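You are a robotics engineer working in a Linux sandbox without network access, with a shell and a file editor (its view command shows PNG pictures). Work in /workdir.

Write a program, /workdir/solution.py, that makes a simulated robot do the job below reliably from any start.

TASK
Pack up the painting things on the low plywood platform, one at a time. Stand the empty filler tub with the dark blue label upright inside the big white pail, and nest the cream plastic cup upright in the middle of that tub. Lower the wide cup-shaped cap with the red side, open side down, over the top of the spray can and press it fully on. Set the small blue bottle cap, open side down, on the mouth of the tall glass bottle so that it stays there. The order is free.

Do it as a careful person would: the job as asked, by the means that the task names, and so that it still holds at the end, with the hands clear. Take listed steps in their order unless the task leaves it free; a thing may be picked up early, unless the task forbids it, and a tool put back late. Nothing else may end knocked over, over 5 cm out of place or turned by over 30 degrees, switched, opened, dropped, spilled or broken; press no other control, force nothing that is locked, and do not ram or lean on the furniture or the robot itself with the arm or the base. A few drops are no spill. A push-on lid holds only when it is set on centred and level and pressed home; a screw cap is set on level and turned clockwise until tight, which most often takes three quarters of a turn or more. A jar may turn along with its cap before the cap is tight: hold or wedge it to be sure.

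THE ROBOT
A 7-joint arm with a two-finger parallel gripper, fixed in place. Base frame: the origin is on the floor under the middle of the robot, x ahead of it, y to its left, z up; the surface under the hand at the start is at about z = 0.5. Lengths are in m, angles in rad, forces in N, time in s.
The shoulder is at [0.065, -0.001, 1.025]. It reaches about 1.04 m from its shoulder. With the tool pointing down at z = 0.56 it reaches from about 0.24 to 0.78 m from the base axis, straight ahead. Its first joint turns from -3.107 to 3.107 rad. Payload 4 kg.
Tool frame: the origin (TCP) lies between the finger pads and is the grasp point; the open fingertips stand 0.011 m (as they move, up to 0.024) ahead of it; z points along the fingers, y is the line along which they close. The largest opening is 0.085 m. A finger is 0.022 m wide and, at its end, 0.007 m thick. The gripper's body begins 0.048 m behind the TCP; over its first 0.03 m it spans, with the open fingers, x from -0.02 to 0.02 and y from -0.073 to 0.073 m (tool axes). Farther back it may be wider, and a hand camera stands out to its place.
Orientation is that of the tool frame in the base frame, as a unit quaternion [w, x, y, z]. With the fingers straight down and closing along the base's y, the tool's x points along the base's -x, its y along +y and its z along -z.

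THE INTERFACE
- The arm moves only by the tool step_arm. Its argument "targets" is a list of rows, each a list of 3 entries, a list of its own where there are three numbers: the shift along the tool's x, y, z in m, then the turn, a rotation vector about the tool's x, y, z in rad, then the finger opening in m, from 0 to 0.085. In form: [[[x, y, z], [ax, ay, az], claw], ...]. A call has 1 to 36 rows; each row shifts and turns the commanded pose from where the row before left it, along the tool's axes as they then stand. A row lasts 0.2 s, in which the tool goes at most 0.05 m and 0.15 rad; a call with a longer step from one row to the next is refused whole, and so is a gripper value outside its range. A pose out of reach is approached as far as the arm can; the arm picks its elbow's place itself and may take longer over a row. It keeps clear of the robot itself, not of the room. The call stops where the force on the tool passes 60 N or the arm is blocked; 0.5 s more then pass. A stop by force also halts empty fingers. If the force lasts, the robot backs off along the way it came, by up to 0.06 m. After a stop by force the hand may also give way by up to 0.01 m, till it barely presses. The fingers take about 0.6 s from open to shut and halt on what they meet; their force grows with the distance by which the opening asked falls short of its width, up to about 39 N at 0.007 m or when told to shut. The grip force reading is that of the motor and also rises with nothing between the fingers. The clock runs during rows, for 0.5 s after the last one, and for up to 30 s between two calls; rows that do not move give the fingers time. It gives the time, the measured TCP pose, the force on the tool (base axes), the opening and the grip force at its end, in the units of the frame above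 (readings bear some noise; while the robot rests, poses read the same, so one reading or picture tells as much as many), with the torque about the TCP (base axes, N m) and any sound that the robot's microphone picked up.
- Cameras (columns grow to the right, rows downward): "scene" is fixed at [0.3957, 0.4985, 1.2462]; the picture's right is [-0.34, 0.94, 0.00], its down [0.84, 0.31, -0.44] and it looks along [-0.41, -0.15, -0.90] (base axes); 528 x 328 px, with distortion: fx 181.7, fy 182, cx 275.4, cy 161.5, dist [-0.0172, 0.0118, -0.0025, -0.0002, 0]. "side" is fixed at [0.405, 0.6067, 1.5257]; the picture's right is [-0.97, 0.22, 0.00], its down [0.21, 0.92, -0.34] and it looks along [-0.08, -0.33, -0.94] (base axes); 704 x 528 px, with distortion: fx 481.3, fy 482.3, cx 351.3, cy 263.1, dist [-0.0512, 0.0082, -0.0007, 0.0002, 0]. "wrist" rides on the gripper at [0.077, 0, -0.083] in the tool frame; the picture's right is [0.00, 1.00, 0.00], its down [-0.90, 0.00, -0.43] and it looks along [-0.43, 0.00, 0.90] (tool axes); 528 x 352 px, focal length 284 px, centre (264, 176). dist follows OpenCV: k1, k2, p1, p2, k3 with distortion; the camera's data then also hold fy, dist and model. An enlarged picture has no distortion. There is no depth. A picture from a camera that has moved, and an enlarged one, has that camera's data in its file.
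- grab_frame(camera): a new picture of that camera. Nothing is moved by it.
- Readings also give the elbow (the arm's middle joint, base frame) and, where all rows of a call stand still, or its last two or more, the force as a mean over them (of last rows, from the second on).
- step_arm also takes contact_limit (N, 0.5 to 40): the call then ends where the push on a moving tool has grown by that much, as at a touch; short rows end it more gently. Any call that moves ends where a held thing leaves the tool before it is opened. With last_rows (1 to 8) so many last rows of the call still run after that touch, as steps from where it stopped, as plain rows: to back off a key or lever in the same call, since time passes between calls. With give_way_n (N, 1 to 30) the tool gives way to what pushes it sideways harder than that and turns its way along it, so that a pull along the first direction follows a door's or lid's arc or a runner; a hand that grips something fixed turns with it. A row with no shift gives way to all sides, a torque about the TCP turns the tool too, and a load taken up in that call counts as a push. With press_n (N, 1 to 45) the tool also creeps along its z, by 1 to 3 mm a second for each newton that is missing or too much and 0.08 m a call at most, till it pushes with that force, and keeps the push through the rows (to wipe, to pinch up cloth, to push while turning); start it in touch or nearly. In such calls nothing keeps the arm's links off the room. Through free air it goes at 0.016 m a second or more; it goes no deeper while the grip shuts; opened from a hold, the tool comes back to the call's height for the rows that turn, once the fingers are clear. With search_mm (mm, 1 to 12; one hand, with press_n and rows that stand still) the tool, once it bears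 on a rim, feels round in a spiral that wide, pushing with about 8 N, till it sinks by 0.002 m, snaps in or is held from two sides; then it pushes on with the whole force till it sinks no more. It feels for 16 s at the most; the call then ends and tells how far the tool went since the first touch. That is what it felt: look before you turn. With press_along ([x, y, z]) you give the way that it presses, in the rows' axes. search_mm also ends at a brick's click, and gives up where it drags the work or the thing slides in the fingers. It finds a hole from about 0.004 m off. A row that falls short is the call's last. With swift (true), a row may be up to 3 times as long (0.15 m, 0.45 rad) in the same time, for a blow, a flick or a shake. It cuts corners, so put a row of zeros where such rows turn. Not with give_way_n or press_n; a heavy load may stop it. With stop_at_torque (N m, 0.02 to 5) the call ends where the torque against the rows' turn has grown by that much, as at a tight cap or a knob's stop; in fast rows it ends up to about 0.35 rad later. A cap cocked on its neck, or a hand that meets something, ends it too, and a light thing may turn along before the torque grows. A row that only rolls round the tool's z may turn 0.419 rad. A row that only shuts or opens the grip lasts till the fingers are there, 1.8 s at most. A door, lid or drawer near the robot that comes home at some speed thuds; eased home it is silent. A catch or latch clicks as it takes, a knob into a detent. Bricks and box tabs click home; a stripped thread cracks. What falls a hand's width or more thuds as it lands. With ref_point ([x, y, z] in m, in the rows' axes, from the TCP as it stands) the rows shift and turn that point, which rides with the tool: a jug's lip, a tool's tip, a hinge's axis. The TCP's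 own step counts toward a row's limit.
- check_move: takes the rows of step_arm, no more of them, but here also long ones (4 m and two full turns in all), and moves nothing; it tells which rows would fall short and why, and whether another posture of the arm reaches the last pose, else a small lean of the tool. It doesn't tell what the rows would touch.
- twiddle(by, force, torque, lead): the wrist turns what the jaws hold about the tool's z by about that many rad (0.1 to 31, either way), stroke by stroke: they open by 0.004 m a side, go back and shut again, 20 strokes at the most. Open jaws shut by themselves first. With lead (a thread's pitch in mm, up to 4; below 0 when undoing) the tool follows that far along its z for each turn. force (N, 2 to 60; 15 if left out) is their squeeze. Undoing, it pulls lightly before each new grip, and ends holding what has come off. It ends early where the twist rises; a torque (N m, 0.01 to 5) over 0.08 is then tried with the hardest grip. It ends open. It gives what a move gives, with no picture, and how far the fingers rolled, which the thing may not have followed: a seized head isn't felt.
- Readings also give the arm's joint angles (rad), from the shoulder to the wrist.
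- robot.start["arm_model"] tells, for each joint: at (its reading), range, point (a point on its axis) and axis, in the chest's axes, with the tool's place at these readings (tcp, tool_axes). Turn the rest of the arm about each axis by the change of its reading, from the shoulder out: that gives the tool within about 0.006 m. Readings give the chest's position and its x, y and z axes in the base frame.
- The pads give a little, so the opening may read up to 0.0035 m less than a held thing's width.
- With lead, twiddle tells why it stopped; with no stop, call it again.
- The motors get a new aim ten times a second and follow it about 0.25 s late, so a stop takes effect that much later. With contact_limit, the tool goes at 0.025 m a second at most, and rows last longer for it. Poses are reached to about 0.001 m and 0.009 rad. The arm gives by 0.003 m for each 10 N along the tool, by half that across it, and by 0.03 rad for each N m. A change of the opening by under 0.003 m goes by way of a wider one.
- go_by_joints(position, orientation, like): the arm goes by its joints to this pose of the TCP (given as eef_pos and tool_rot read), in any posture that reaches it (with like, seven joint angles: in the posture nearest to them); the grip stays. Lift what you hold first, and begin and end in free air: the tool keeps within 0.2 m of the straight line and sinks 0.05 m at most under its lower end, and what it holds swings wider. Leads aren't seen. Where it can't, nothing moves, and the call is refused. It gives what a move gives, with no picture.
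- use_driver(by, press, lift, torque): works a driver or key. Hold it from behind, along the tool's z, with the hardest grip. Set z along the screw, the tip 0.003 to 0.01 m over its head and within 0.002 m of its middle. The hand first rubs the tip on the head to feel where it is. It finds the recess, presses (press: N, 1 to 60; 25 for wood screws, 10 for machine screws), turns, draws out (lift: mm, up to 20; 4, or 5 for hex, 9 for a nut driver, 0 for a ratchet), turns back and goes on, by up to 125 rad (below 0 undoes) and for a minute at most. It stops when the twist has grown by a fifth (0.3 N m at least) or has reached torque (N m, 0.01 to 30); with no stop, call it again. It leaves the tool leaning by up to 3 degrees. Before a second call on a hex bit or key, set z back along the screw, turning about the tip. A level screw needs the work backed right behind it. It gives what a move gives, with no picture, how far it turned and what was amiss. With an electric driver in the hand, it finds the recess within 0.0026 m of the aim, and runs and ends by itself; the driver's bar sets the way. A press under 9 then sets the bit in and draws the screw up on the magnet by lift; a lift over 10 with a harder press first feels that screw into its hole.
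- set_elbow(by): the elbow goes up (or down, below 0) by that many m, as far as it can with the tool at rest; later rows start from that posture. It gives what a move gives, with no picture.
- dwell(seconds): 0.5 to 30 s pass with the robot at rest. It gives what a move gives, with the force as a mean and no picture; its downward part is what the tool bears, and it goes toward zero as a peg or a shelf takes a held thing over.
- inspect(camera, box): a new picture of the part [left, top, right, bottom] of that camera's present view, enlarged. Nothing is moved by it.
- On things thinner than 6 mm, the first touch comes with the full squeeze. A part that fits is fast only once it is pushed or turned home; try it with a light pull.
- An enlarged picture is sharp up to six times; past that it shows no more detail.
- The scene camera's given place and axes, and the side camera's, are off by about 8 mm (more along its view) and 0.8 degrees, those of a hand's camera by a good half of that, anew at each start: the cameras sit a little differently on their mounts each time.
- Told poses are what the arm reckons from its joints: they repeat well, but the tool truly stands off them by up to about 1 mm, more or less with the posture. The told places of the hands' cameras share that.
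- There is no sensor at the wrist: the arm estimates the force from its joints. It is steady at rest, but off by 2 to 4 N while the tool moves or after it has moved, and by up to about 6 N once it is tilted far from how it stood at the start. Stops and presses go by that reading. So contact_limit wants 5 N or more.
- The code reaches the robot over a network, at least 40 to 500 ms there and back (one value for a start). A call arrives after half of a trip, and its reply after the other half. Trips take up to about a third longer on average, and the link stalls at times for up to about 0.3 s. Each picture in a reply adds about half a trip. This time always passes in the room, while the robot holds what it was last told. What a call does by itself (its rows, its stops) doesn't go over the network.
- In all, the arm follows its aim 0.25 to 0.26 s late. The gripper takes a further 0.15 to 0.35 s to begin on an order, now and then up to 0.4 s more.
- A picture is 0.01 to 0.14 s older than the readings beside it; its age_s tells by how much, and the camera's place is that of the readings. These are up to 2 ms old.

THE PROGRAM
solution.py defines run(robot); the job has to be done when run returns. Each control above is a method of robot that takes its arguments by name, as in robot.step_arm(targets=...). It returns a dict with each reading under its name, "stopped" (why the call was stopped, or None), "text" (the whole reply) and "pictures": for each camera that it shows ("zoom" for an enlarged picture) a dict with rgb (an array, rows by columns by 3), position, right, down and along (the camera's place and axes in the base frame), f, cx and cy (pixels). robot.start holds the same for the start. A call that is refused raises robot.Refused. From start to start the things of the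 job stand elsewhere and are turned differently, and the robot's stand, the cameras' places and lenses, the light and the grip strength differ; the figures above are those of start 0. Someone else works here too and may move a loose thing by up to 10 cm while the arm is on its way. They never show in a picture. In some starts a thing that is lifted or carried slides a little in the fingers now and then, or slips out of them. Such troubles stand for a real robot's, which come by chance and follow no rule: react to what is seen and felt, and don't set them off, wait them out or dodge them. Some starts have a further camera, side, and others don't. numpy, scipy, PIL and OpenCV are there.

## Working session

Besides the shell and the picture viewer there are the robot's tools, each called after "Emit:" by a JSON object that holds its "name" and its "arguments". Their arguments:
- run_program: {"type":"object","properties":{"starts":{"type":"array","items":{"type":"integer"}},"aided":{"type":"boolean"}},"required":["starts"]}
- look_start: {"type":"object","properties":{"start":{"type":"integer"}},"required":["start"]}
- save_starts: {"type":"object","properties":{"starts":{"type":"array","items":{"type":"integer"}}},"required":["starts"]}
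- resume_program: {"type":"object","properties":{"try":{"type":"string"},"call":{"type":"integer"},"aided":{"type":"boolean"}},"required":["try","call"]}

Start 0 reads:
time_s: 0.0
eef_pos: [0.1656, 0.4289, 1.0008]
tool_rot: [0.0, 0.002, 1.0, 0.0]
wrist_force: [0.0, 0.0, 0.0]
wrist_torque: [0.0, 0.0, 0.0]
width: 0.0851
grasp_force: 0.0
joint angles: [1.325, 0.356, -0.002, 1.569, 0.0, 1.216, 1.812]
elbow: [0.1009, 0.141, 1.419]
chest position: [0.0, -0.0001, 1.0247]
chest axes: [[1.0, 0.0, 0.0], [0.0, 1.0, 0.0], [0.0, 0.0, 1.0]]
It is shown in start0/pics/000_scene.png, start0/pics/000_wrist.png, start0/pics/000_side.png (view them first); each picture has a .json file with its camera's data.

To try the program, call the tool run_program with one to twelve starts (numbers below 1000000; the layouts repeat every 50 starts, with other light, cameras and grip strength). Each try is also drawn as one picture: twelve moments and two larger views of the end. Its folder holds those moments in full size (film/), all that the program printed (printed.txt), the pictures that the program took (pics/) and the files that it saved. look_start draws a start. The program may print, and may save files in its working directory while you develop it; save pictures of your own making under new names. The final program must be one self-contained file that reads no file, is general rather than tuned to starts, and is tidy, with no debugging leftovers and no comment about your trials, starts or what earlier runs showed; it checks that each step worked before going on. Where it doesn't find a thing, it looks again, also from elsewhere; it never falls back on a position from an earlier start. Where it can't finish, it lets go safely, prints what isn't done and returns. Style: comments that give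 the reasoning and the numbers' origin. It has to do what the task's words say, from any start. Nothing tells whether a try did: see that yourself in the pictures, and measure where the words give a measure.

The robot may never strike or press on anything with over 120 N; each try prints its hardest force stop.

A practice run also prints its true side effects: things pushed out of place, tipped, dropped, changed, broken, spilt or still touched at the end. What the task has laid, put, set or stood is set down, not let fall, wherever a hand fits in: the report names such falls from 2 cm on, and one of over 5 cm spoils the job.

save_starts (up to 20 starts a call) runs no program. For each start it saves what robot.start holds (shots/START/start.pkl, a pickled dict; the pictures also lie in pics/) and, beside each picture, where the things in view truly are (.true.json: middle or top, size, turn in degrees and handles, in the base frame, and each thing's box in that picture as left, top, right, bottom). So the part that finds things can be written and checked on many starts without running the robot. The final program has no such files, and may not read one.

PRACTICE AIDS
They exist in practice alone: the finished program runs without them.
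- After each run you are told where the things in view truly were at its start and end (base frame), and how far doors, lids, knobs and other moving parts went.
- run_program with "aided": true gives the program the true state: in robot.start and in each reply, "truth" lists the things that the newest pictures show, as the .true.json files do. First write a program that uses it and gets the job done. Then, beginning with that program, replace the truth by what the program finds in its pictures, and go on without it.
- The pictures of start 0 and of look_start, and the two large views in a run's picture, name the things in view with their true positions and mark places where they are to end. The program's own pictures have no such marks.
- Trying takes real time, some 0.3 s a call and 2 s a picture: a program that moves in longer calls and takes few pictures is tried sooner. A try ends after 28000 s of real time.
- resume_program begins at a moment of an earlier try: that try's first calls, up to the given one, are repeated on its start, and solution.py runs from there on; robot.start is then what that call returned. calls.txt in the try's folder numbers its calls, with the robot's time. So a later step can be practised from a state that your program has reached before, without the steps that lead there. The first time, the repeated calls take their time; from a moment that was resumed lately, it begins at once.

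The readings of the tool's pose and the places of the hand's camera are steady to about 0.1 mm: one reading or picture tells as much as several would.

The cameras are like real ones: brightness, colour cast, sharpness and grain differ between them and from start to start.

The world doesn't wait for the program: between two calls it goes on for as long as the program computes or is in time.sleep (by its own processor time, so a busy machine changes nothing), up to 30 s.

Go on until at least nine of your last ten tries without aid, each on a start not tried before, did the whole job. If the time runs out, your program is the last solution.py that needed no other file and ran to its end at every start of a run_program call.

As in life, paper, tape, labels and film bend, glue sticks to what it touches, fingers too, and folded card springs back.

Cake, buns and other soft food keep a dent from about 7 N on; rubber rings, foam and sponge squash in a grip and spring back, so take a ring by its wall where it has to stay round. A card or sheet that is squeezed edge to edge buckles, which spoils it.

```bash
cd /workdir; ls -laR . | head -50; cat start0/pics/*.json; nproc; free -g; python3 -c "import sys, numpy, scipy, cv2, PIL; print(sys.version, numpy.__version__, scipy.__version__, cv2.__version__, PIL.__version__)"; pip list 2>/dev/null
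```

```text
.:
total 16
drwxr-xr-x  4 agent agent 4096 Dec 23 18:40 .
drwxr-xr-x 22 root  root  4096 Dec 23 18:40 ..
drwxr-xr-x  2 agent agent 4096 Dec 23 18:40 pics
drwxr-xr-x  3 agent agent 4096 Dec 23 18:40 start0

./pics:
total 8
drwxr-xr-x 2 agent agent 4096 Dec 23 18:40 .
drwxr-xr-x 4 agent agent 4096 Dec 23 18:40 ..

./start0:
total 12
drwxr-xr-x 3 agent agent 4096 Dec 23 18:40 .
drwxr-xr-x 4 agent agent 4096 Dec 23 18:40 ..
drwxr-xr-x 2 agent agent 4096 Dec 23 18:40 pics

./start0/pics:
total 992
drwxr-xr-x 2 agent agent   4096 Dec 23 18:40 .
drwxr-xr-x 3 agent agent   4096 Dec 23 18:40 ..
-rw-r--r-- 1 agent agent    277 Jan  1  1970 000_scene.json
-rw-r--r-- 1 agent agent 268148 Jan  1  1970 000_scene.png
-rw-r--r-- 1 agent agent    274 Jan  1  1970 000_side.json
-rw-r--r-- 1 agent agent 443786 Jan  1  1970 000_side.png
-rw-r--r-- 1 agent agent    196 Jan  1  1970 000_wrist.json
-rw-r--r-- 1 agent agent 276030 Jan  1  1970 000_wrist.png
{"position": [0.3957, 0.4985, 1.2462], "right": [-0.3431, 0.9393, 0.0], "down": [0.8449, 0.3086, -0.437], "along": [-0.4105, -0.1499, -0.8995], "f": 181.7, "cx": 275.4, "cy": 161.5, "fy": 182.0, "dist": [-0.0172, 0.0118, -0.0025, -0.0002, 0], "model": "radial", "age_s": 0.111}{"position": [0.405, 0.6067, 1.5257], "right": [-0.975, 0.2222, 0.0], "down": [0.2088, 0.916, -0.3427], "along": [-0.0761, -0.3341, -0.9395], "f": 481.3, "cx": 351.3, "cy": 263.1, "fy": 482.3, "dist": [-0.0512, 0.0082, -0.0007, 0.0002, 0], "model": "radial", "age_s": 0.104}{"position": [0.0893, 0.4289, 1.0842], "right": [0.0023, 1.0, 0.0004], "down": [0.9026, -0.0023, 0.4305], "along": [0.4305, -0.0005, -0.9026], "f": 283.6, "cx": 264.0, "cy": 176.0, "age_s": 0.098}2
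               total        used        free      shared  buff/cache   available
Mem:               3           0           3           0           0           3
Swap:              0           0           0
3.13.15 (main, Aug  5 2026, 12:25:43) [GCC 15.3.0] 2.3.5 1.16.1 4.12.0 12.3.0
```

View /workdir/start0/pics/000_scene.png

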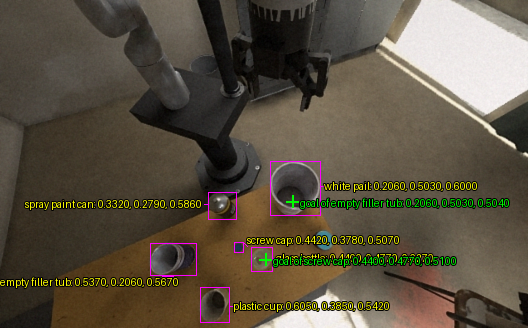

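View /workdir/start0/pics/000_wrist.png

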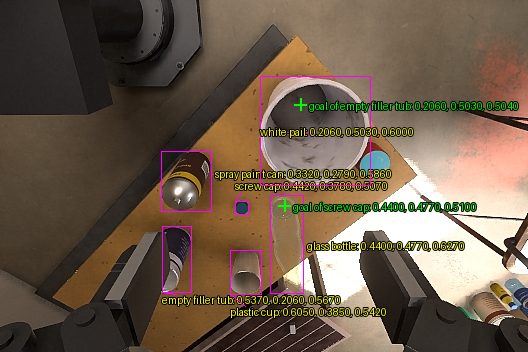

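View /workdir/start0/pics/000_side.png

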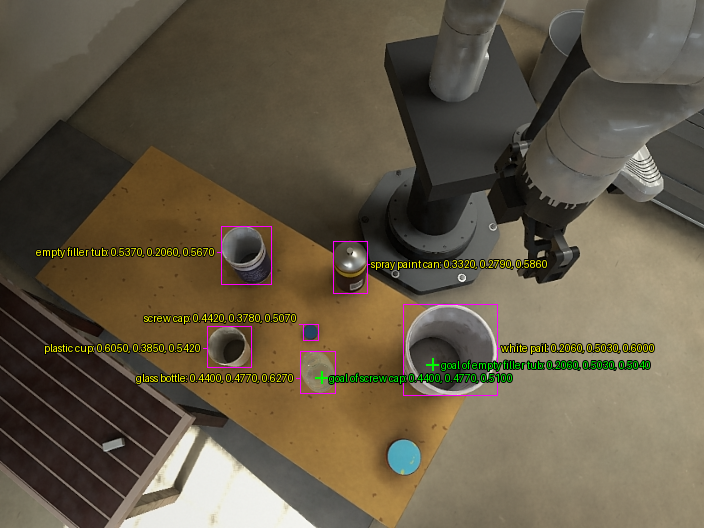

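Emit:
{"name": "save_starts", "arguments": {"starts": [0,1,2,3,4,5,6,7,8,9,10,11,12,13,14,15,16,17,18,19]}}

```text
shots/0: start.pkl, pics/000_scene.true.json, pics/000_wrist.true.json, pics/000_side.true.json
shots/1: start.pkl, pics/000_scene.true.json, pics/000_wrist.true.json, pics/000_side.true.json
shots/2: start.pkl, pics/000_scene.true.json, pics/000_wrist.true.json, pics/000_side.true.json
shots/3: start.pkl, pics/000_scene.true.json, pics/000_wrist.true.json, pics/000_side.true.json
shots/4: start.pkl, pics/000_scene.true.json, pics/000_wrist.true.json, pics/000_side.true.json
shots/5: start.pkl, pics/000_scene.true.json, pics/000_wrist.true.json, pics/000_side.true.json
shots/6: start.pkl, pics/000_scene.true.json, pics/000_wrist.true.json, pics/000_side.true.json
shots/7: start.pkl, pics/000_scene.true.json, pics/000_wrist.true.json, pics/000_side.true.json
shots/8: start.pkl, pics/000_scene.true.json, pics/000_wrist.true.json, pics/000_side.true.json
shots/9: start.pkl, pics/000_scene.true.json, pics/000_wrist.true.json, pics/000_side.true.json
shots/10: start.pkl, pics/000_scene.true.json, pics/000_wrist.true.json, pics/000_side.true.json
shots/11: start.pkl, pics/000_scene.true.json, pics/000_wrist.true.json, pics/000_side.true.json
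shots/12: start.pkl, pics/000_scene.true.json, pics/000_wrist.true.json, pics/000_side.true.json
shots/13: start.pkl, pics/000_scene.true.json, pics/000_wrist.true.json, pics/000_side.true.json
shots/14: start.pkl, pics/000_scene.true.json, pics/000_wrist.true.json, pics/000_side.true.json
shots/15: start.pkl, pics/000_scene.true.json, pics/000_wrist.true.json, pics/000_side.true.json
shots/16: start.pkl, pics/000_scene.true.json, pics/000_wrist.true.json, pics/000_side.true.json
shots/17: start.pkl, pics/000_scene.true.json, pics/000_wrist.true.json, pics/000_side.true.json
shots/18: start.pkl, pics/000_scene.true.json, pics/000_wrist.true.json, pics/000_side.true.json
shots/19: start.pkl, pics/000_scene.true.json, pics/000_wrist.true.json, pics/000_side.true.json
```

```bash
cd /workdir; ls -R shots/0; cat shots/0/pics/000_side.true.json; echo; python3 -c "
import pickle
d=pickle.load(open('shots/0/start.pkl','rb'))
for k,v in d.items():
    if k=='pictures':
        for c,p in v.items():
            print(c,{kk:(vv.shape if kk=='rgb' else vv) for kk,vv in p.items()})
    else: print(k,':',v)
"
```

```text
shots/0:
pics
start.pkl

shots/0/pics:
000_scene.json
000_scene.png
000_scene.true.json
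000_side.json
000_side.png
000_side.true.json
000_wrist.json
000_wrist.png
000_wrist.true.json
{"time_s": 0.0, "things": [{"name": "screw cap", "centre": [0.442, 0.378, 0.507], "size": [0.032, 0.032, 0.014], "yaw": -45.0, "tilt": 0, "foot_top_z": [0.5, 0.514], "box": [303, 324, 318, 340]}, {"name": "glass bottle", "centre": [0.44, 0.477, 0.627], "size": [0.061, 0.06, 0.254], "yaw": 36.0, "tilt": 0, "foot_top_z": [0.5, 0.754], "box": [300, 351, 335, 393]}, {"name": "spray paint can", "centre": [0.332, 0.279, 0.586], "size": [0.066, 0.066, 0.172], "yaw": -49.0, "tilt": 0, "foot_top_z": [0.5, 0.672], "box": [333, 241, 367, 293]}, {"name": "empty filler tub", "centre": [0.537, 0.206, 0.567], "size": [0.084, 0.082, 0.135], "yaw": 70.0, "tilt": 0, "foot_top_z": [0.5, 0.635], "box": [221, 226, 271, 284]}, {"name": "white pot", "top": [0.206, 0.503, 0.504], "size": [0.089, 0.089], "yaw": -90.0}, {"name": "plastic cup", "centre": [0.605, 0.385, 0.542], "size": [0.076, 0.074, 0.085], "yaw": 94.0, "tilt": 0, "foot_top_z": [0.5, 0.585], "box": [207, 326, 251, 367]}, {"name": "white pail", "centre": [0.206, 0.503, 0.6], "size": [0.15, 0.146, 0.2], "yaw": -90.0, "tilt": 0, "foot_top_z": [0.5, 0.7], "box": [403, 304, 497, 395]}]}
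stopped : None
text : time_s: 0.0
eef_pos: [0.1656, 0.4289, 1.0008]
tool_rot: [0.0, 0.002, 1.0, 0.0]
wrist_force: [0.0, 0.0, 0.0]
wrist_torque: [0.0, 0.0, 0.0]
width: 0.0851
grasp_force: 0.0
joint angles: [1.325, 0.356, -0.002, 1.569, 0.0, 1.216, 1.812]
elbow: [0.1009, 0.141, 1.419]
chest position: [0.0, -0.0001, 1.0247]
chest axes: [[1.0, 0.0, 0.0], [0.0, 1.0, 0.0], [0.0, 0.0, 1.0]]
time_s : 0.0
eef_pos : [0.1656, 0.4289, 1.0008]
tool_rot : [0.0, 0.002, 1.0, 0.0]
wrist_force : [0.0, 0.0, 0.0]
wrist_torque : [0.0, 0.0, 0.0]
width : 0.0851
grasp_force : 0.0
joint angles : [1.325, 0.356, -0.002, 1.569, 0.0, 1.216, 1.812]
elbow : [0.1009, 0.141, 1.419]
chest position : [0.0, -0.0001, 1.0247]
chest axes : [[1.0, 0.0, 0.0], [0.0, 1.0, 0.0], [0.0, 0.0, 1.0]]
scene {'position': array([0.3957, 0.4985, 1.2462]), 'right': array([-0.3431,  0.9393,  0.    ]), 'down': array([ 0.8449,  0.3086, -0.437 ]), 'along': array([-0.4105, -0.1499, -0.8995]), 'f': 181.7, 'cx': 275.4, 'cy': 161.5, 'fy': 182.0, 'dist': array([-0.0172,  0.0118, -0.0025, -0.0002,  0.    ]), 'model': 'radial', 'age_s': 0.111, 'rgb': (328, 528, 3)}
wrist {'position': array([0.0893, 0.4289, 1.0842]), 'right': array([2.3e-03, 1.0e+00, 4.0e-04]), 'down': array([ 0.9026, -0.0023,  0.4305]), 'along': array([ 4.305e-01, -5.000e-04, -9.026e-01]), 'f': 283.6, 'cx': 264.0, 'cy': 176.0, 'age_s': 0.098, 'rgb': (352, 528, 3)}
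side {'position': array([0.405 , 0.6067, 1.5257]), 'right': array([-0.975 ,  0.2222,  0.    ]), 'down': array([ 0.2088,  0.916 , -0.3427]), 'along': array([-0.0761, -0.3341, -0.9395]), 'f': 481.3, 'cx': 351.3, 'cy': 263.1, 'fy': 482.3, 'dist': array([-0.0512,  0.0082, -0.0007,  0.0002,  0.    ]), 'model': 'radial', 'age_s': 0.104, 'rgb': (528, 704, 3)}
arm_model : {'at': [1.3247, 0.35657, -0.00192, 1.56818, 0.00035, 1.21684, 1.81183], 'range': [[-3.05433, 3.05433], [-2.19911, 2.19911], [-3.05433, 3.05433], [0.03491, 2.53073], [-3.05433, 3.05433], [-2.04204, 2.04204], [-3.05433, 3.05433]], 'point': [[0.06, 0.0, -0.1284], [0.0652, -0.0013, 0.0], [0.0893, 0.0683, 0.1972], [0.101, 0.1411, 0.3943], [0.142, 0.3324, 0.3221], [0.1659, 0.4288, 0.2853], [0.1657, 0.4289, 0.1179]], 'axis': [[0.0, 0.0, 1.0], [-0.9699, 0.2436, 0.0], [-0.085, -0.3385, -0.9371], [-0.9703, 0.2419, 0.0006], [-0.2267, -0.9102, 0.3466], [-0.9703, 0.2417, 0.0002], [0.0002, 0.0, 1.0]], 'slides': [False, False, False, False, False, False, False], 'tcp': [0.1656, 0.4289, -0.0242], 'tool_axes': [[-1.0, 0.0032, 0.0002], [0.0032, 1.0, 0.0], [-0.0002, 0.0, -1.0]]}
```

Emit:
{"name": "save_starts", "arguments": {"starts": [20,21,22,23,24,25,26,27,28,29]}}

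```text
shots/20: start.pkl, pics/000_scene.true.json, pics/000_wrist.true.json, pics/000_side.true.json
shots/21: start.pkl, pics/000_scene.true.json, pics/000_wrist.true.json, pics/000_side.true.json
shots/22: start.pkl, pics/000_scene.true.json, pics/000_wrist.true.json, pics/000_side.true.json
shots/23: start.pkl, pics/000_scene.true.json, pics/000_wrist.true.json, pics/000_side.true.json
shots/24: start.pkl, pics/000_scene.true.json, pics/000_wrist.true.json, pics/000_side.true.json
shots/25: start.pkl, pics/000_scene.true.json, pics/000_wrist.true.json, pics/000_side.true.json
shots/26: start.pkl, pics/000_scene.true.json, pics/000_wrist.true.json, pics/000_side.true.json
shots/27: start.pkl, pics/000_scene.true.json, pics/000_wrist.true.json, pics/000_side.true.json
shots/28: start.pkl, pics/000_scene.true.json, pics/000_wrist.true.json, pics/000_side.true.json
shots/29: start.pkl, pics/000_scene.true.json, pics/000_wrist.true.json, pics/000_side.true.json
```

```bash
cd /workdir; python3 -c "
import pickle,json,glob,os
for s in range(20):
    d=pickle.load(open(f'shots/{s}/start.pkl','rb'))
    print(s,d['eef_pos'],d['tool_rot'],d['chest position'],list(d['pictures']), [ (c,p['position'].round(2).tolist(),p['f'],p['rgb'].shape) for c,p in d['pictures'].items()])
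    T={}
    for f in glob.glob(f'shots/{s}/pics/*.true.json'):
        for t in json.load(open(f))['things']: T[t['name']]=t
    for n in sorted(T):
        t=T[n]; print('    ',n,t.get('centre',t.get('top')),t['size'],t['yaw'],t.get('tilt'),t.get('foot_top_z'))
"
```

```text
0 [0.1656, 0.4289, 1.0008] [0.0, 0.002, 1.0, 0.0] [0.0, -0.0001, 1.0247] ['scene', 'wrist', 'side'] [('scene', [0.4, 0.5, 1.25], 181.7, (328, 528, 3)), ('wrist', [0.09, 0.43, 1.08], 283.6, (352, 528, 3)), ('side', [0.4, 0.61, 1.53], 481.3, (528, 704, 3))]
     empty filler tub [0.537, 0.206, 0.567] [0.084, 0.082, 0.135] 70.0 0 [0.5, 0.635]
     glass bottle [0.44, 0.477, 0.627] [0.061, 0.06, 0.254] 36.0 0 [0.5, 0.754]
     plastic cup [0.605, 0.385, 0.542] [0.076, 0.074, 0.085] 94.0 0 [0.5, 0.585]
     screw cap [0.442, 0.378, 0.507] [0.032, 0.032, 0.014] -45.0 0 [0.5, 0.514]
     spray paint can [0.332, 0.279, 0.586] [0.066, 0.066, 0.172] -49.0 0 [0.5, 0.672]
     white pail [0.206, 0.503, 0.6] [0.15, 0.146, 0.2] -90.0 0 [0.5, 0.7]
     white pot [0.206, 0.503, 0.504] [0.089, 0.089] -90.0 None None
1 [0.5391, 0.0687, 0.9453] [0.001, -0.001, 1.0, 0.001] [0.0001, -0.0001, 1.0246] ['scene', 'wrist', 'side'] [('scene', [0.4, 0.64, 1.25], 205.2, (328, 528, 3)), ('wrist', [0.46, 0.07, 1.03], 283.6, (352, 528, 3)), ('side', [0.44, 0.42, 1.58], 498.2, (528, 704, 3))]
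     empty filler tub [0.681, 0.049, 0.567] [0.084, 0.082, 0.135] -44.0 0 [0.5, 0.635]
     glass bottle [0.597, 0.458, 0.627] [0.061, 0.06, 0.254] -179.0 0 [0.5, 0.754]
     plastic cup [0.682, 0.335, 0.542] [0.076, 0.074, 0.085] -113.0 0 [0.5, 0.585]
     screw cap [0.579, 0.24, 0.507] [0.032, 0.032, 0.014] -45.0 0 [0.5, 0.514]
     spray paint can [0.414, 0.27, 0.586] [0.066, 0.066, 0.172] -30.0 0 [0.5, 0.672]
     white pot [0.281, 0.536, 0.504] [0.089, 0.089] 133.0 None None
2 [0.2001, 0.414, 0.9613] [0.0, 0.0, 1.0, 0.0] [-0.0001, -0.0001, 1.0246] ['scene', 'wrist', 'side'] [('scene', [0.22, -0.49, 1.25], 230.6, (328, 528, 3)), ('wrist', [0.12, 0.41, 1.04], 283.6, (352, 528, 3)), ('side', [0.5, 0.26, 1.55], 556.3, (528, 704, 3))]
     empty filler tub [0.448, 0.23, 0.567] [0.084, 0.082, 0.135] 54.0 0 [0.5, 0.635]
     glass bottle [0.605, 0.341, 0.627] [0.061, 0.06, 0.254] -134.0 0 [0.5, 0.754]
     plastic cup [0.652, 0.071, 0.542] [0.076, 0.074, 0.085] -102.0 0 [0.5, 0.585]
     screw cap [0.555, 0.265, 0.507] [0.032, 0.032, 0.014] -45.0 0 [0.5, 0.514]
     spray paint can [0.625, 0.232, 0.586] [0.066, 0.066, 0.172] -140.0 0 [0.5, 0.672]
     white pail [0.359, 0.375, 0.6] [0.15, 0.146, 0.2] -28.0 0 [0.5, 0.7]
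     white pot [0.359, 0.375, 0.504] [0.089, 0.089] -28.0 None None
3 [0.5415, -0.0444, 0.9536] [0.0, -0.001, 1.0, 0.0] [-0.0001, 0.0001, 1.0248] ['scene', 'wrist', 'side'] [('scene', [0.4, 0.64, 1.25], 228.2, (328, 528, 3)), ('wrist', [0.46, -0.04, 1.04], 283.6, (352, 528, 3)), ('side', [0.62, 0.14, 1.56], 452.7, (528, 704, 3))]
     empty filler tub [0.662, 0.095, 0.567] [0.084, 0.082, 0.135] -169.0 0 [0.5, 0.635]
     glass bottle [0.547, 0.433, 0.627] [0.061, 0.06, 0.254] 30.0 0 [0.5, 0.754]
     plastic cup [0.712, 0.281, 0.542] [0.076, 0.074, 0.085] 148.0 0 [0.5, 0.585]
     screw cap [0.588, 0.248, 0.507] [0.032, 0.032, 0.014] -45.0 0 [0.5, 0.514]
     spray paint can [0.498, 0.211, 0.586] [0.066, 0.066, 0.172] -125.0 0 [0.5, 0.672]
     white pot [0.248, 0.509, 0.504] [0.089, 0.089] -88.0 None None
4 [0.2717, 0.4709, 0.935] [0.0, 0.0, 1.0, 0.0] [-0.0, -0.0, 1.0247] ['scene', 'wrist', 'side'] [('scene', [0.22, -0.49, 1.09], 213.4, (328, 528, 3)), ('wrist', [0.2, 0.47, 1.02], 283.6, (352, 528, 3)), ('side', [0.68, 0.2, 1.61], 442.4, (528, 704, 3))]
     empty filler tub [0.663, 0.03, 0.567] [0.084, 0.082, 0.135] 112.0 0 [0.5, 0.635]
     glass bottle [0.392, 0.326, 0.627] [0.061, 0.06, 0.254] 100.0 0 [0.5, 0.754]
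     plastic cup [0.785, 0.075, 0.542] [0.076, 0.074, 0.085] -68.0 0 [0.5, 0.585]
     screw cap [0.596, 0.224, 0.507] [0.032, 0.032, 0.014] -45.0 0 [0.5, 0.514]
     spray can cap [0.469, 0.507, 0.525] [0.067, 0.066, 0.05] -45.0 0 [0.5, 0.55]
     spray paint can [0.53, 0.272, 0.586] [0.066, 0.066, 0.172] -33.0 0 [0.5, 0.672]
     white pail [0.246, 0.511, 0.6] [0.15, 0.146, 0.2] -175.0 0 [0.5, 0.7]
     white pot [0.246, 0.511, 0.504] [0.089, 0.089] -175.0 None None
5 [0.5422, -0.035, 1.0] [0.0, 0.0, 1.0, 0.0] [0.0001, 0.0001, 1.0248] ['scene', 'wrist', 'side'] [('scene', [0.23, 0.65, 1.09], 181.7, (328, 528, 3)), ('wrist', [0.47, -0.03, 1.08], 283.6, (352, 528, 3)), ('side', [0.48, 0.33, 1.64], 652.1, (528, 704, 3))]
     empty filler tub [0.662, 0.22, 0.567] [0.084, 0.082, 0.135] 171.0 0 [0.5, 0.635]
     glass bottle [0.408, 0.275, 0.627] [0.061, 0.06, 0.254] 51.0 0 [0.5, 0.754]
     plastic cup [0.675, 0.003, 0.542] [0.076, 0.074, 0.085] -179.0 0 [0.5, 0.585]
     screw cap [0.561, 0.188, 0.507] [0.032, 0.032, 0.014] -45.0 0 [0.5, 0.514]
     spray paint can [0.58, 0.329, 0.586] [0.066, 0.066, 0.172] 85.0 0 [0.5, 0.672]
     white pot [0.197, 0.415, 0.504] [0.089, 0.089] 154.0 None None
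6 [0.513, -0.1803, 0.9939] [0.0, -0.002, 1.0, -0.001] [0.0, -0.0001, 1.0248] ['scene', 'wrist', 'side'] [('scene', [0.05, 0.64, 1.25], 181.7, (328, 528, 3)), ('wrist', [0.44, -0.18, 1.08], 283.6, (352, 528, 3)), ('side', [0.14, 0.12, 1.59], 562.3, (528, 704, 3))]
     empty filler tub [0.738, 0.269, 0.567] [0.084, 0.082, 0.135] 32.0 0 [0.5, 0.635]
     glass bottle [0.646, 0.344, 0.627] [0.061, 0.06, 0.254] 129.0 0 [0.5, 0.754]
     plastic cup [0.822, 0.058, 0.542] [0.076, 0.074, 0.085] 42.0 0 [0.5, 0.585]
     screw cap [0.677, 0.215, 0.507] [0.032, 0.032, 0.014] -45.0 0 [0.5, 0.514]
     spray paint can [0.551, 0.144, 0.586] [0.066, 0.066, 0.172] 60.0 0 [0.5, 0.672]
7 [0.4078, 0.2132, 0.9474] [0.0, 0.0, 1.0, 0.0] [-0.0001, -0.0, 1.0248] ['scene', 'wrist', 'side'] [('scene', [0.06, 0.65, 1.09], 181.7, (328, 528, 3)), ('wrist', [0.33, 0.21, 1.03], 283.6, (352, 528, 3)), ('side', [0.69, 0.49, 1.59], 529.0, (528, 704, 3))]
     empty filler tub [0.601, 0.208, 0.567] [0.084, 0.082, 0.135] 17.0 0 [0.5, 0.635]
     glass bottle [0.477, 0.473, 0.627] [0.061, 0.06, 0.254] -110.0 0 [0.5, 0.754]
     plastic cup [0.767, 0.215, 0.542] [0.076, 0.074, 0.085] 99.0 0 [0.5, 0.585]
     screw cap [0.508, 0.383, 0.507] [0.032, 0.032, 0.014] -45.0 0 [0.5, 0.514]
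     spray paint can [0.358, 0.383, 0.586] [0.066, 0.066, 0.172] 108.0 0 [0.5, 0.672]
     white pot [0.198, 0.573, 0.504] [0.089, 0.089] 18.0 None None
8 [0.3722, 0.3533, 0.9746] [0.0, 0.0, 1.0, -0.001] [0.0, -0.0002, 1.025] ['scene', 'wrist', 'side'] [('scene', [0.06, 0.65, 1.25], 216.5, (328, 528, 3)), ('wrist', [0.3, 0.35, 1.06], 283.6, (352, 528, 3)), ('side', [0.35, 0.06, 1.67], 562.6, (528, 704, 3))]
     empty filler tub [0.801, -0.021, 0.567] [0.084, 0.082, 0.135] -110.0 0 [0.5, 0.635]
     glass bottle [0.601, 0.245, 0.627] [0.061, 0.06, 0.254] -71.0 0 [0.5, 0.754]
     plastic cup [0.669, -0.044, 0.542] [0.076, 0.074, 0.085] -53.0 0 [0.5, 0.585]
     screw cap [0.617, 0.133, 0.507] [0.032, 0.032, 0.014] -45.0 0 [0.5, 0.514]
     spray paint can [0.465, 0.103, 0.586] [0.066, 0.066, 0.172] -136.0 0 [0.5, 0.672]
     white pail [0.226, 0.425, 0.6] [0.15, 0.146, 0.2] 56.0 0 [0.5, 0.7]
     white pot [0.226, 0.425, 0.504] [0.089, 0.089] 56.0 None None
9 [0.4215, 0.1097, 0.9229] [0.0, 0.0, 1.0, 0.0] [0.0002, -0.0, 1.0248] ['scene', 'wrist', 'side'] [('scene', [0.4, 0.64, 1.25], 249.9, (328, 528, 3)), ('wrist', [0.34, 0.11, 1.01], 283.6, (352, 528, 3)), ('side', [0.55, 0.33, 1.6], 573.6, (528, 704, 3))]
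     empty filler tub [0.608, 0.014, 0.567] [0.084, 0.082, 0.135] 55.0 0 [0.5, 0.635]
     glass bottle [0.375, 0.395, 0.627] [0.061, 0.06, 0.254] 145.0 0 [0.5, 0.754]
     plastic cup [0.662, 0.333, 0.542] [0.076, 0.074, 0.085] 99.0 0 [0.5, 0.585]
     screw cap [0.531, 0.289, 0.507] [0.032, 0.032, 0.014] -45.0 0 [0.5, 0.514]
     spray paint can [0.459, 0.344, 0.586] [0.066, 0.066, 0.172] 14.0 0 [0.5, 0.672]
     white pot [0.196, 0.521, 0.504] [0.089, 0.089] -139.0 None None
10 [0.5688, 0.1215, 0.9042] [0.0, 0.0, 1.0, 0.001] [-0.0001, 0.0002, 1.025] ['scene', 'wrist', 'side'] [('scene', [0.06, -0.5, 1.25], 225.4, (328, 528, 3)), ('wrist', [0.49, 0.12, 0.99], 283.6, (352, 528, 3)), ('side', [0.8, 0.27, 1.53], 463.4, (528, 704, 3))]
     empty filler tub [0.86, 0.198, 0.567] [0.084, 0.082, 0.135] -29.0 0 [0.5, 0.635]
     glass bottle [0.555, 0.195, 0.627] [0.061, 0.06, 0.254] -113.0 0 [0.5, 0.754]
     plastic cup [0.745, 0.004, 0.542] [0.076, 0.074, 0.085] 48.0 0 [0.5, 0.585]
     screw cap [0.655, 0.236, 0.507] [0.032, 0.032, 0.014] -45.0 0 [0.5, 0.514]
     spray paint can [0.666, 0.109, 0.586] [0.066, 0.066, 0.172] -23.0 0 [0.5, 0.672]
     white pail [0.455, 0.305, 0.6] [0.15, 0.146, 0.2] -157.0 0 [0.5, 0.7]
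     white pot [0.455, 0.305, 0.504] [0.089, 0.089] -157.0 None None
11 [0.191, 0.4554, 0.9463] [0.0, -0.001, 1.0, 0.0] [-0.0001, -0.0001, 1.0247] ['scene', 'wrist', 'side'] [('scene', [0.4, -0.64, 1.09], 214.4, (328, 528, 3)), ('wrist', [0.11, 0.46, 1.03], 283.6, (352, 528, 3)), ('side', [0.61, 0.34, 1.56], 565.7, (528, 704, 3))]
     empty filler tub [0.656, 0.061, 0.567] [0.084, 0.082, 0.135] 102.0 0 [0.5, 0.635]
     glass bottle [0.548, 0.393, 0.627] [0.061, 0.06, 0.254] -27.0 0 [0.5, 0.754]
     plastic cup [0.705, 0.257, 0.542] [0.076, 0.074, 0.085] -35.0 0 [0.5, 0.585]
     screw cap [0.636, 0.297, 0.507] [0.032, 0.032, 0.014] -45.0 0 [0.5, 0.514]
     spray paint can [0.471, 0.258, 0.586] [0.066, 0.066, 0.172] 174.0 0 [0.5, 0.672]
     white pail [0.322, 0.383, 0.6] [0.15, 0.146, 0.2] -67.0 0 [0.5, 0.7]
     white pot [0.322, 0.383, 0.504] [0.089, 0.089] -67.0 None None
12 [0.3926, 0.3756, 0.9486] [0.0, 0.0, 1.0, 0.0] [0.0001, 0.0, 1.0247] ['scene', 'wrist', 'side'] [('scene', [0.4, 0.64, 1.25], 231.7, (328, 528, 3)), ('wrist', [0.32, 0.38, 1.03], 283.6, (352, 528, 3)), ('side', [0.8, 0.28, 1.5], 503.7, (528, 704, 3))]
     empty filler tub [0.812, 0.091, 0.567] [0.084, 0.082, 0.135] 91.0 0 [0.5, 0.635]
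     glass bottle [0.655, 0.344, 0.627] [0.061, 0.06, 0.254] 46.0 0 [0.5, 0.754]
     plastic cup [0.773, 0.222, 0.542] [0.076, 0.074, 0.085] 128.0 0 [0.5, 0.585]
     screw cap [0.694, 0.198, 0.507] [0.032, 0.032, 0.014] -45.0 0 [0.5, 0.514]
     spray paint can [0.623, 0.165, 0.586] [0.066, 0.066, 0.172] 111.0 0 [0.5, 0.672]
     white pail [0.435, 0.3, 0.6] [0.15, 0.146, 0.2] 39.0 0 [0.5, 0.7]
     white pot [0.435, 0.3, 0.504] [0.089, 0.089] 39.0 None None
13 [0.3907, 0.2541, 0.9308] [0.0, -0.001, 1.0, 0.0] [-0.0001, -0.0001, 1.0248] ['scene', 'wrist', 'side'] [('scene', [0.06, 0.5, 1.09], 190.0, (328, 528, 3)), ('wrist', [0.31, 0.25, 1.01], 283.6, (352, 528, 3)), ('side', [0.48, 0.56, 1.54], 625.1, (528, 704, 3))]
     empty filler tub [0.525, 0.245, 0.567] [0.084, 0.082, 0.135] 26.0 0 [0.5, 0.635]
     glass bottle [0.597, 0.371, 0.627] [0.061, 0.06, 0.254] -86.0 0 [0.5, 0.754]
     plastic cup [0.727, 0.234, 0.542] [0.076, 0.074, 0.085] -120.0 0 [0.5, 0.585]
     screw cap [0.629, 0.289, 0.507] [0.032, 0.032, 0.014] -45.0 0 [0.5, 0.514]
     spray paint can [0.438, 0.336, 0.586] [0.066, 0.066, 0.172] 96.0 0 [0.5, 0.672]
     white pot [0.244, 0.506, 0.504] [0.089, 0.089] 57.0 None None
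14 [0.3666, 0.2428, 0.9517] [0.0, 0.0, 1.0, 0.0] [-0.0, 0.0002, 1.0248] ['scene', 'wrist', 'side'] [('scene', [0.06, 0.5, 1.25], 251.0, (328, 528, 3)), ('wrist', [0.29, 0.24, 1.03], 283.6, (352, 528, 3)), ('side', [0.31, 0.57, 1.52], 456.9, (528, 704, 3))]
     empty filler tub [0.645, 0.141, 0.567] [0.084, 0.082, 0.135] 159.0 0 [0.5, 0.635]
     glass bottle [0.469, 0.596, 0.627] [0.061, 0.06, 0.254] -3.0 0 [0.5, 0.754]
     plastic cup [0.722, 0.289, 0.542] [0.076, 0.074, 0.085] -125.0 0 [0.5, 0.585]
     screw cap [0.512, 0.379, 0.507] [0.032, 0.032, 0.014] -45.0 0 [0.5, 0.514]
     spray paint can [0.435, 0.349, 0.586] [0.066, 0.066, 0.172] -119.0 0 [0.5, 0.672]
     white pot [0.277, 0.52, 0.504] [0.089, 0.089] 168.0 None None
15 [0.5076, 0.0783, 0.969] [0.001, 0.0, 1.0, 0.0] [0.0001, -0.0, 1.025] ['scene', 'wrist', 'side'] [('scene', [0.06, 0.5, 1.25], 207.7, (328, 528, 3)), ('wrist', [0.43, 0.08, 1.05], 283.6, (352, 528, 3)), ('side', [0.52, 0.28, 1.53], 436.9, (528, 704, 3))]
     empty filler tub [0.66, 0.286, 0.567] [0.084, 0.082, 0.135] -27.0 0 [0.5, 0.635]
     glass bottle [0.457, 0.443, 0.627] [0.061, 0.06, 0.254] -81.0 0 [0.5, 0.754]
     plastic cup [0.595, 0.112, 0.542] [0.076, 0.074, 0.085] -176.0 0 [0.5, 0.585]
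     screw cap [0.508, 0.313, 0.507] [0.032, 0.032, 0.014] -45.0 0 [0.5, 0.514]
     spray paint can [0.412, 0.228, 0.586] [0.066, 0.066, 0.172] 127.0 0 [0.5, 0.672]
     white pot [0.25, 0.424, 0.504] [0.089, 0.089] -46.0 None None
16 [0.5041, -0.2017, 0.986] [-0.001, -0.001, 1.0, 0.0] [-0.0, -0.0001, 1.0246] ['scene', 'wrist', 'side'] [('scene', [0.23, 0.64, 1.25], 217.1, (328, 528, 3)), ('wrist', [0.43, -0.2, 1.07], 283.6, (352, 528, 3)), ('side', [0.47, 0.37, 1.6], 619.6, (528, 704, 3))]
     empty filler tub [0.665, -0.032, 0.567] [0.084, 0.082, 0.135] -154.0 0 [0.5, 0.635]
     glass bottle [0.576, 0.233, 0.627] [0.061, 0.06, 0.254] 116.0 0 [0.5, 0.754]
     plastic cup [0.844, -0.06, 0.542] [0.076, 0.074, 0.085] -5.0 0 [0.5, 0.585]
     screw cap [0.753, 0.067, 0.507] [0.032, 0.032, 0.014] -45.0 0 [0.5, 0.514]
     spray paint can [0.589, 0.091, 0.586] [0.066, 0.066, 0.172] 133.0 0 [0.5, 0.672]
     white pot [0.368, 0.308, 0.504] [0.089, 0.089] -158.0 None None
17 [0.5079, -0.1927, 0.9565] [0.0, 0.0, 1.0, 0.0] [-0.0001, -0.0, 1.0248] ['scene', 'wrist', 'side'] [('scene', [0.06, 0.5, 1.09], 181.7, (328, 528, 3)), ('wrist', [0.43, -0.19, 1.04], 283.6, (352, 528, 3)), ('side', [0.46, 0.53, 1.58], 485.9, (528, 704, 3))]
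     empty filler tub [0.746, -0.04, 0.567] [0.084, 0.082, 0.135] 108.0 0 [0.5, 0.635]
     glass bottle [0.369, 0.296, 0.627] [0.061, 0.06, 0.254] 16.0 0 [0.5, 0.754]
     plastic cup [0.631, 0.302, 0.542] [0.076, 0.074, 0.085] -121.0 0 [0.5, 0.585]
     screw cap [0.565, 0.255, 0.507] [0.032, 0.032, 0.014] -45.0 0 [0.5, 0.514]
     spray paint can [0.487, 0.185, 0.586] [0.066, 0.066, 0.172] 80.0 0 [0.5, 0.672]
     white pot [0.264, 0.503, 0.504] [0.089, 0.089] 16.0 None None
18 [0.4101, -0.2118, 0.9239] [0.0, -0.001, 1.0, -0.001] [0.0002, -0.0, 1.0247] ['scene', 'wrist', 'side'] [('scene', [0.4, 0.64, 1.25], 230.6, (328, 528, 3)), ('wrist', [0.33, -0.21, 1.01], 283.6, (352, 528, 3)), ('side', [0.9, 0.11, 1.87], 670.8, (528, 704, 3))]
     empty filler tub [0.81, 0.008, 0.567] [0.084, 0.082, 0.135] -152.0 0 [0.5, 0.635]
     glass bottle [0.618, 0.146, 0.627] [0.061, 0.06, 0.254] 46.0 0 [0.5, 0.754]
     plastic cup [0.78, 0.269, 0.542] [0.076, 0.074, 0.085] -112.0 0 [0.5, 0.585]
     screw cap [0.722, 0.169, 0.507] [0.032, 0.032, 0.014] -45.0 0 [0.5, 0.514]
     spray paint can [0.666, 0.068, 0.586] [0.066, 0.066, 0.172] -61.0 0 [0.5, 0.672]
     white pot [0.45, 0.262, 0.504] [0.089, 0.089] 136.0 None None
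19 [0.4853, 0.0363, 0.9867] [0.0, 0.0, 1.0, 0.0] [0.0, 0.0, 1.0247] ['scene', 'wrist', 'side'] [('scene', [0.22, 0.64, 1.25], 204.8, (328, 528, 3)), ('wrist', [0.41, 0.04, 1.07], 283.6, (352, 528, 3)), ('side', [0.29, 0.36, 1.61], 425.1, (528, 704, 3))]
     empty filler tub [0.624, 0.125, 0.567] [0.084, 0.082, 0.135] -88.0 0 [0.5, 0.635]
     glass bottle [0.243, 0.4, 0.627] [0.061, 0.06, 0.254] -66.0 0 [0.5, 0.754]
     plastic cup [0.351, 0.363, 0.542] [0.076, 0.074, 0.085] 123.0 0 [0.5, 0.585]
     screw cap [0.435, 0.315, 0.507] [0.032, 0.032, 0.014] -45.0 0 [0.5, 0.514]
     spray paint can [0.405, 0.245, 0.586] [0.066, 0.066, 0.172] -121.0 0 [0.5, 0.672]
     white pot [0.109, 0.462, 0.504] [0.089, 0.089] -134.0 None None
```

```bash
cd /workdir; mkdir -p v; cat > mont.py <<'E'
import sys,pickle,numpy as np,cv2
def mont(imgs,cols,path,scale=1):
    h=max(i.shape[0] for i in imgs); w=max(i.shape[1] for i in imgs)
    rows=(len(imgs)+cols-1)//cols
    M=np.zeros((rows*h,cols*w,3),np.uint8)
    for k,i in enumerate(imgs):
        M[(k//cols)*h:(k//cols)*h+i.shape[0],(k%cols)*w:(k%cols)*w+i.shape[1]]=i
    if scale!=1: M=cv2.resize(M,None,fx=scale,fy=scale,interpolation=cv2.INTER_AREA if scale<1 else cv2.INTER_CUBIC)
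    cv2.imwrite(path,M[:,:,::-1])
E
python3 -c "
from mont import *
D=[pickle.load(open(f'shots/{s}/start.pkl','rb')) for s in range(30)]
mont([d['pictures']['side']['rgb'] for d in D[:6]],3,'v/side0.png',0.9)
mont([d['pictures']['wrist']['rgb'] for d in D[:12]],3,'v/wr0.png')
mont([d['pictures']['scene']['rgb'] for d in D[:12]],3,'v/sc0.png')
"
```

```text
(no output)
```

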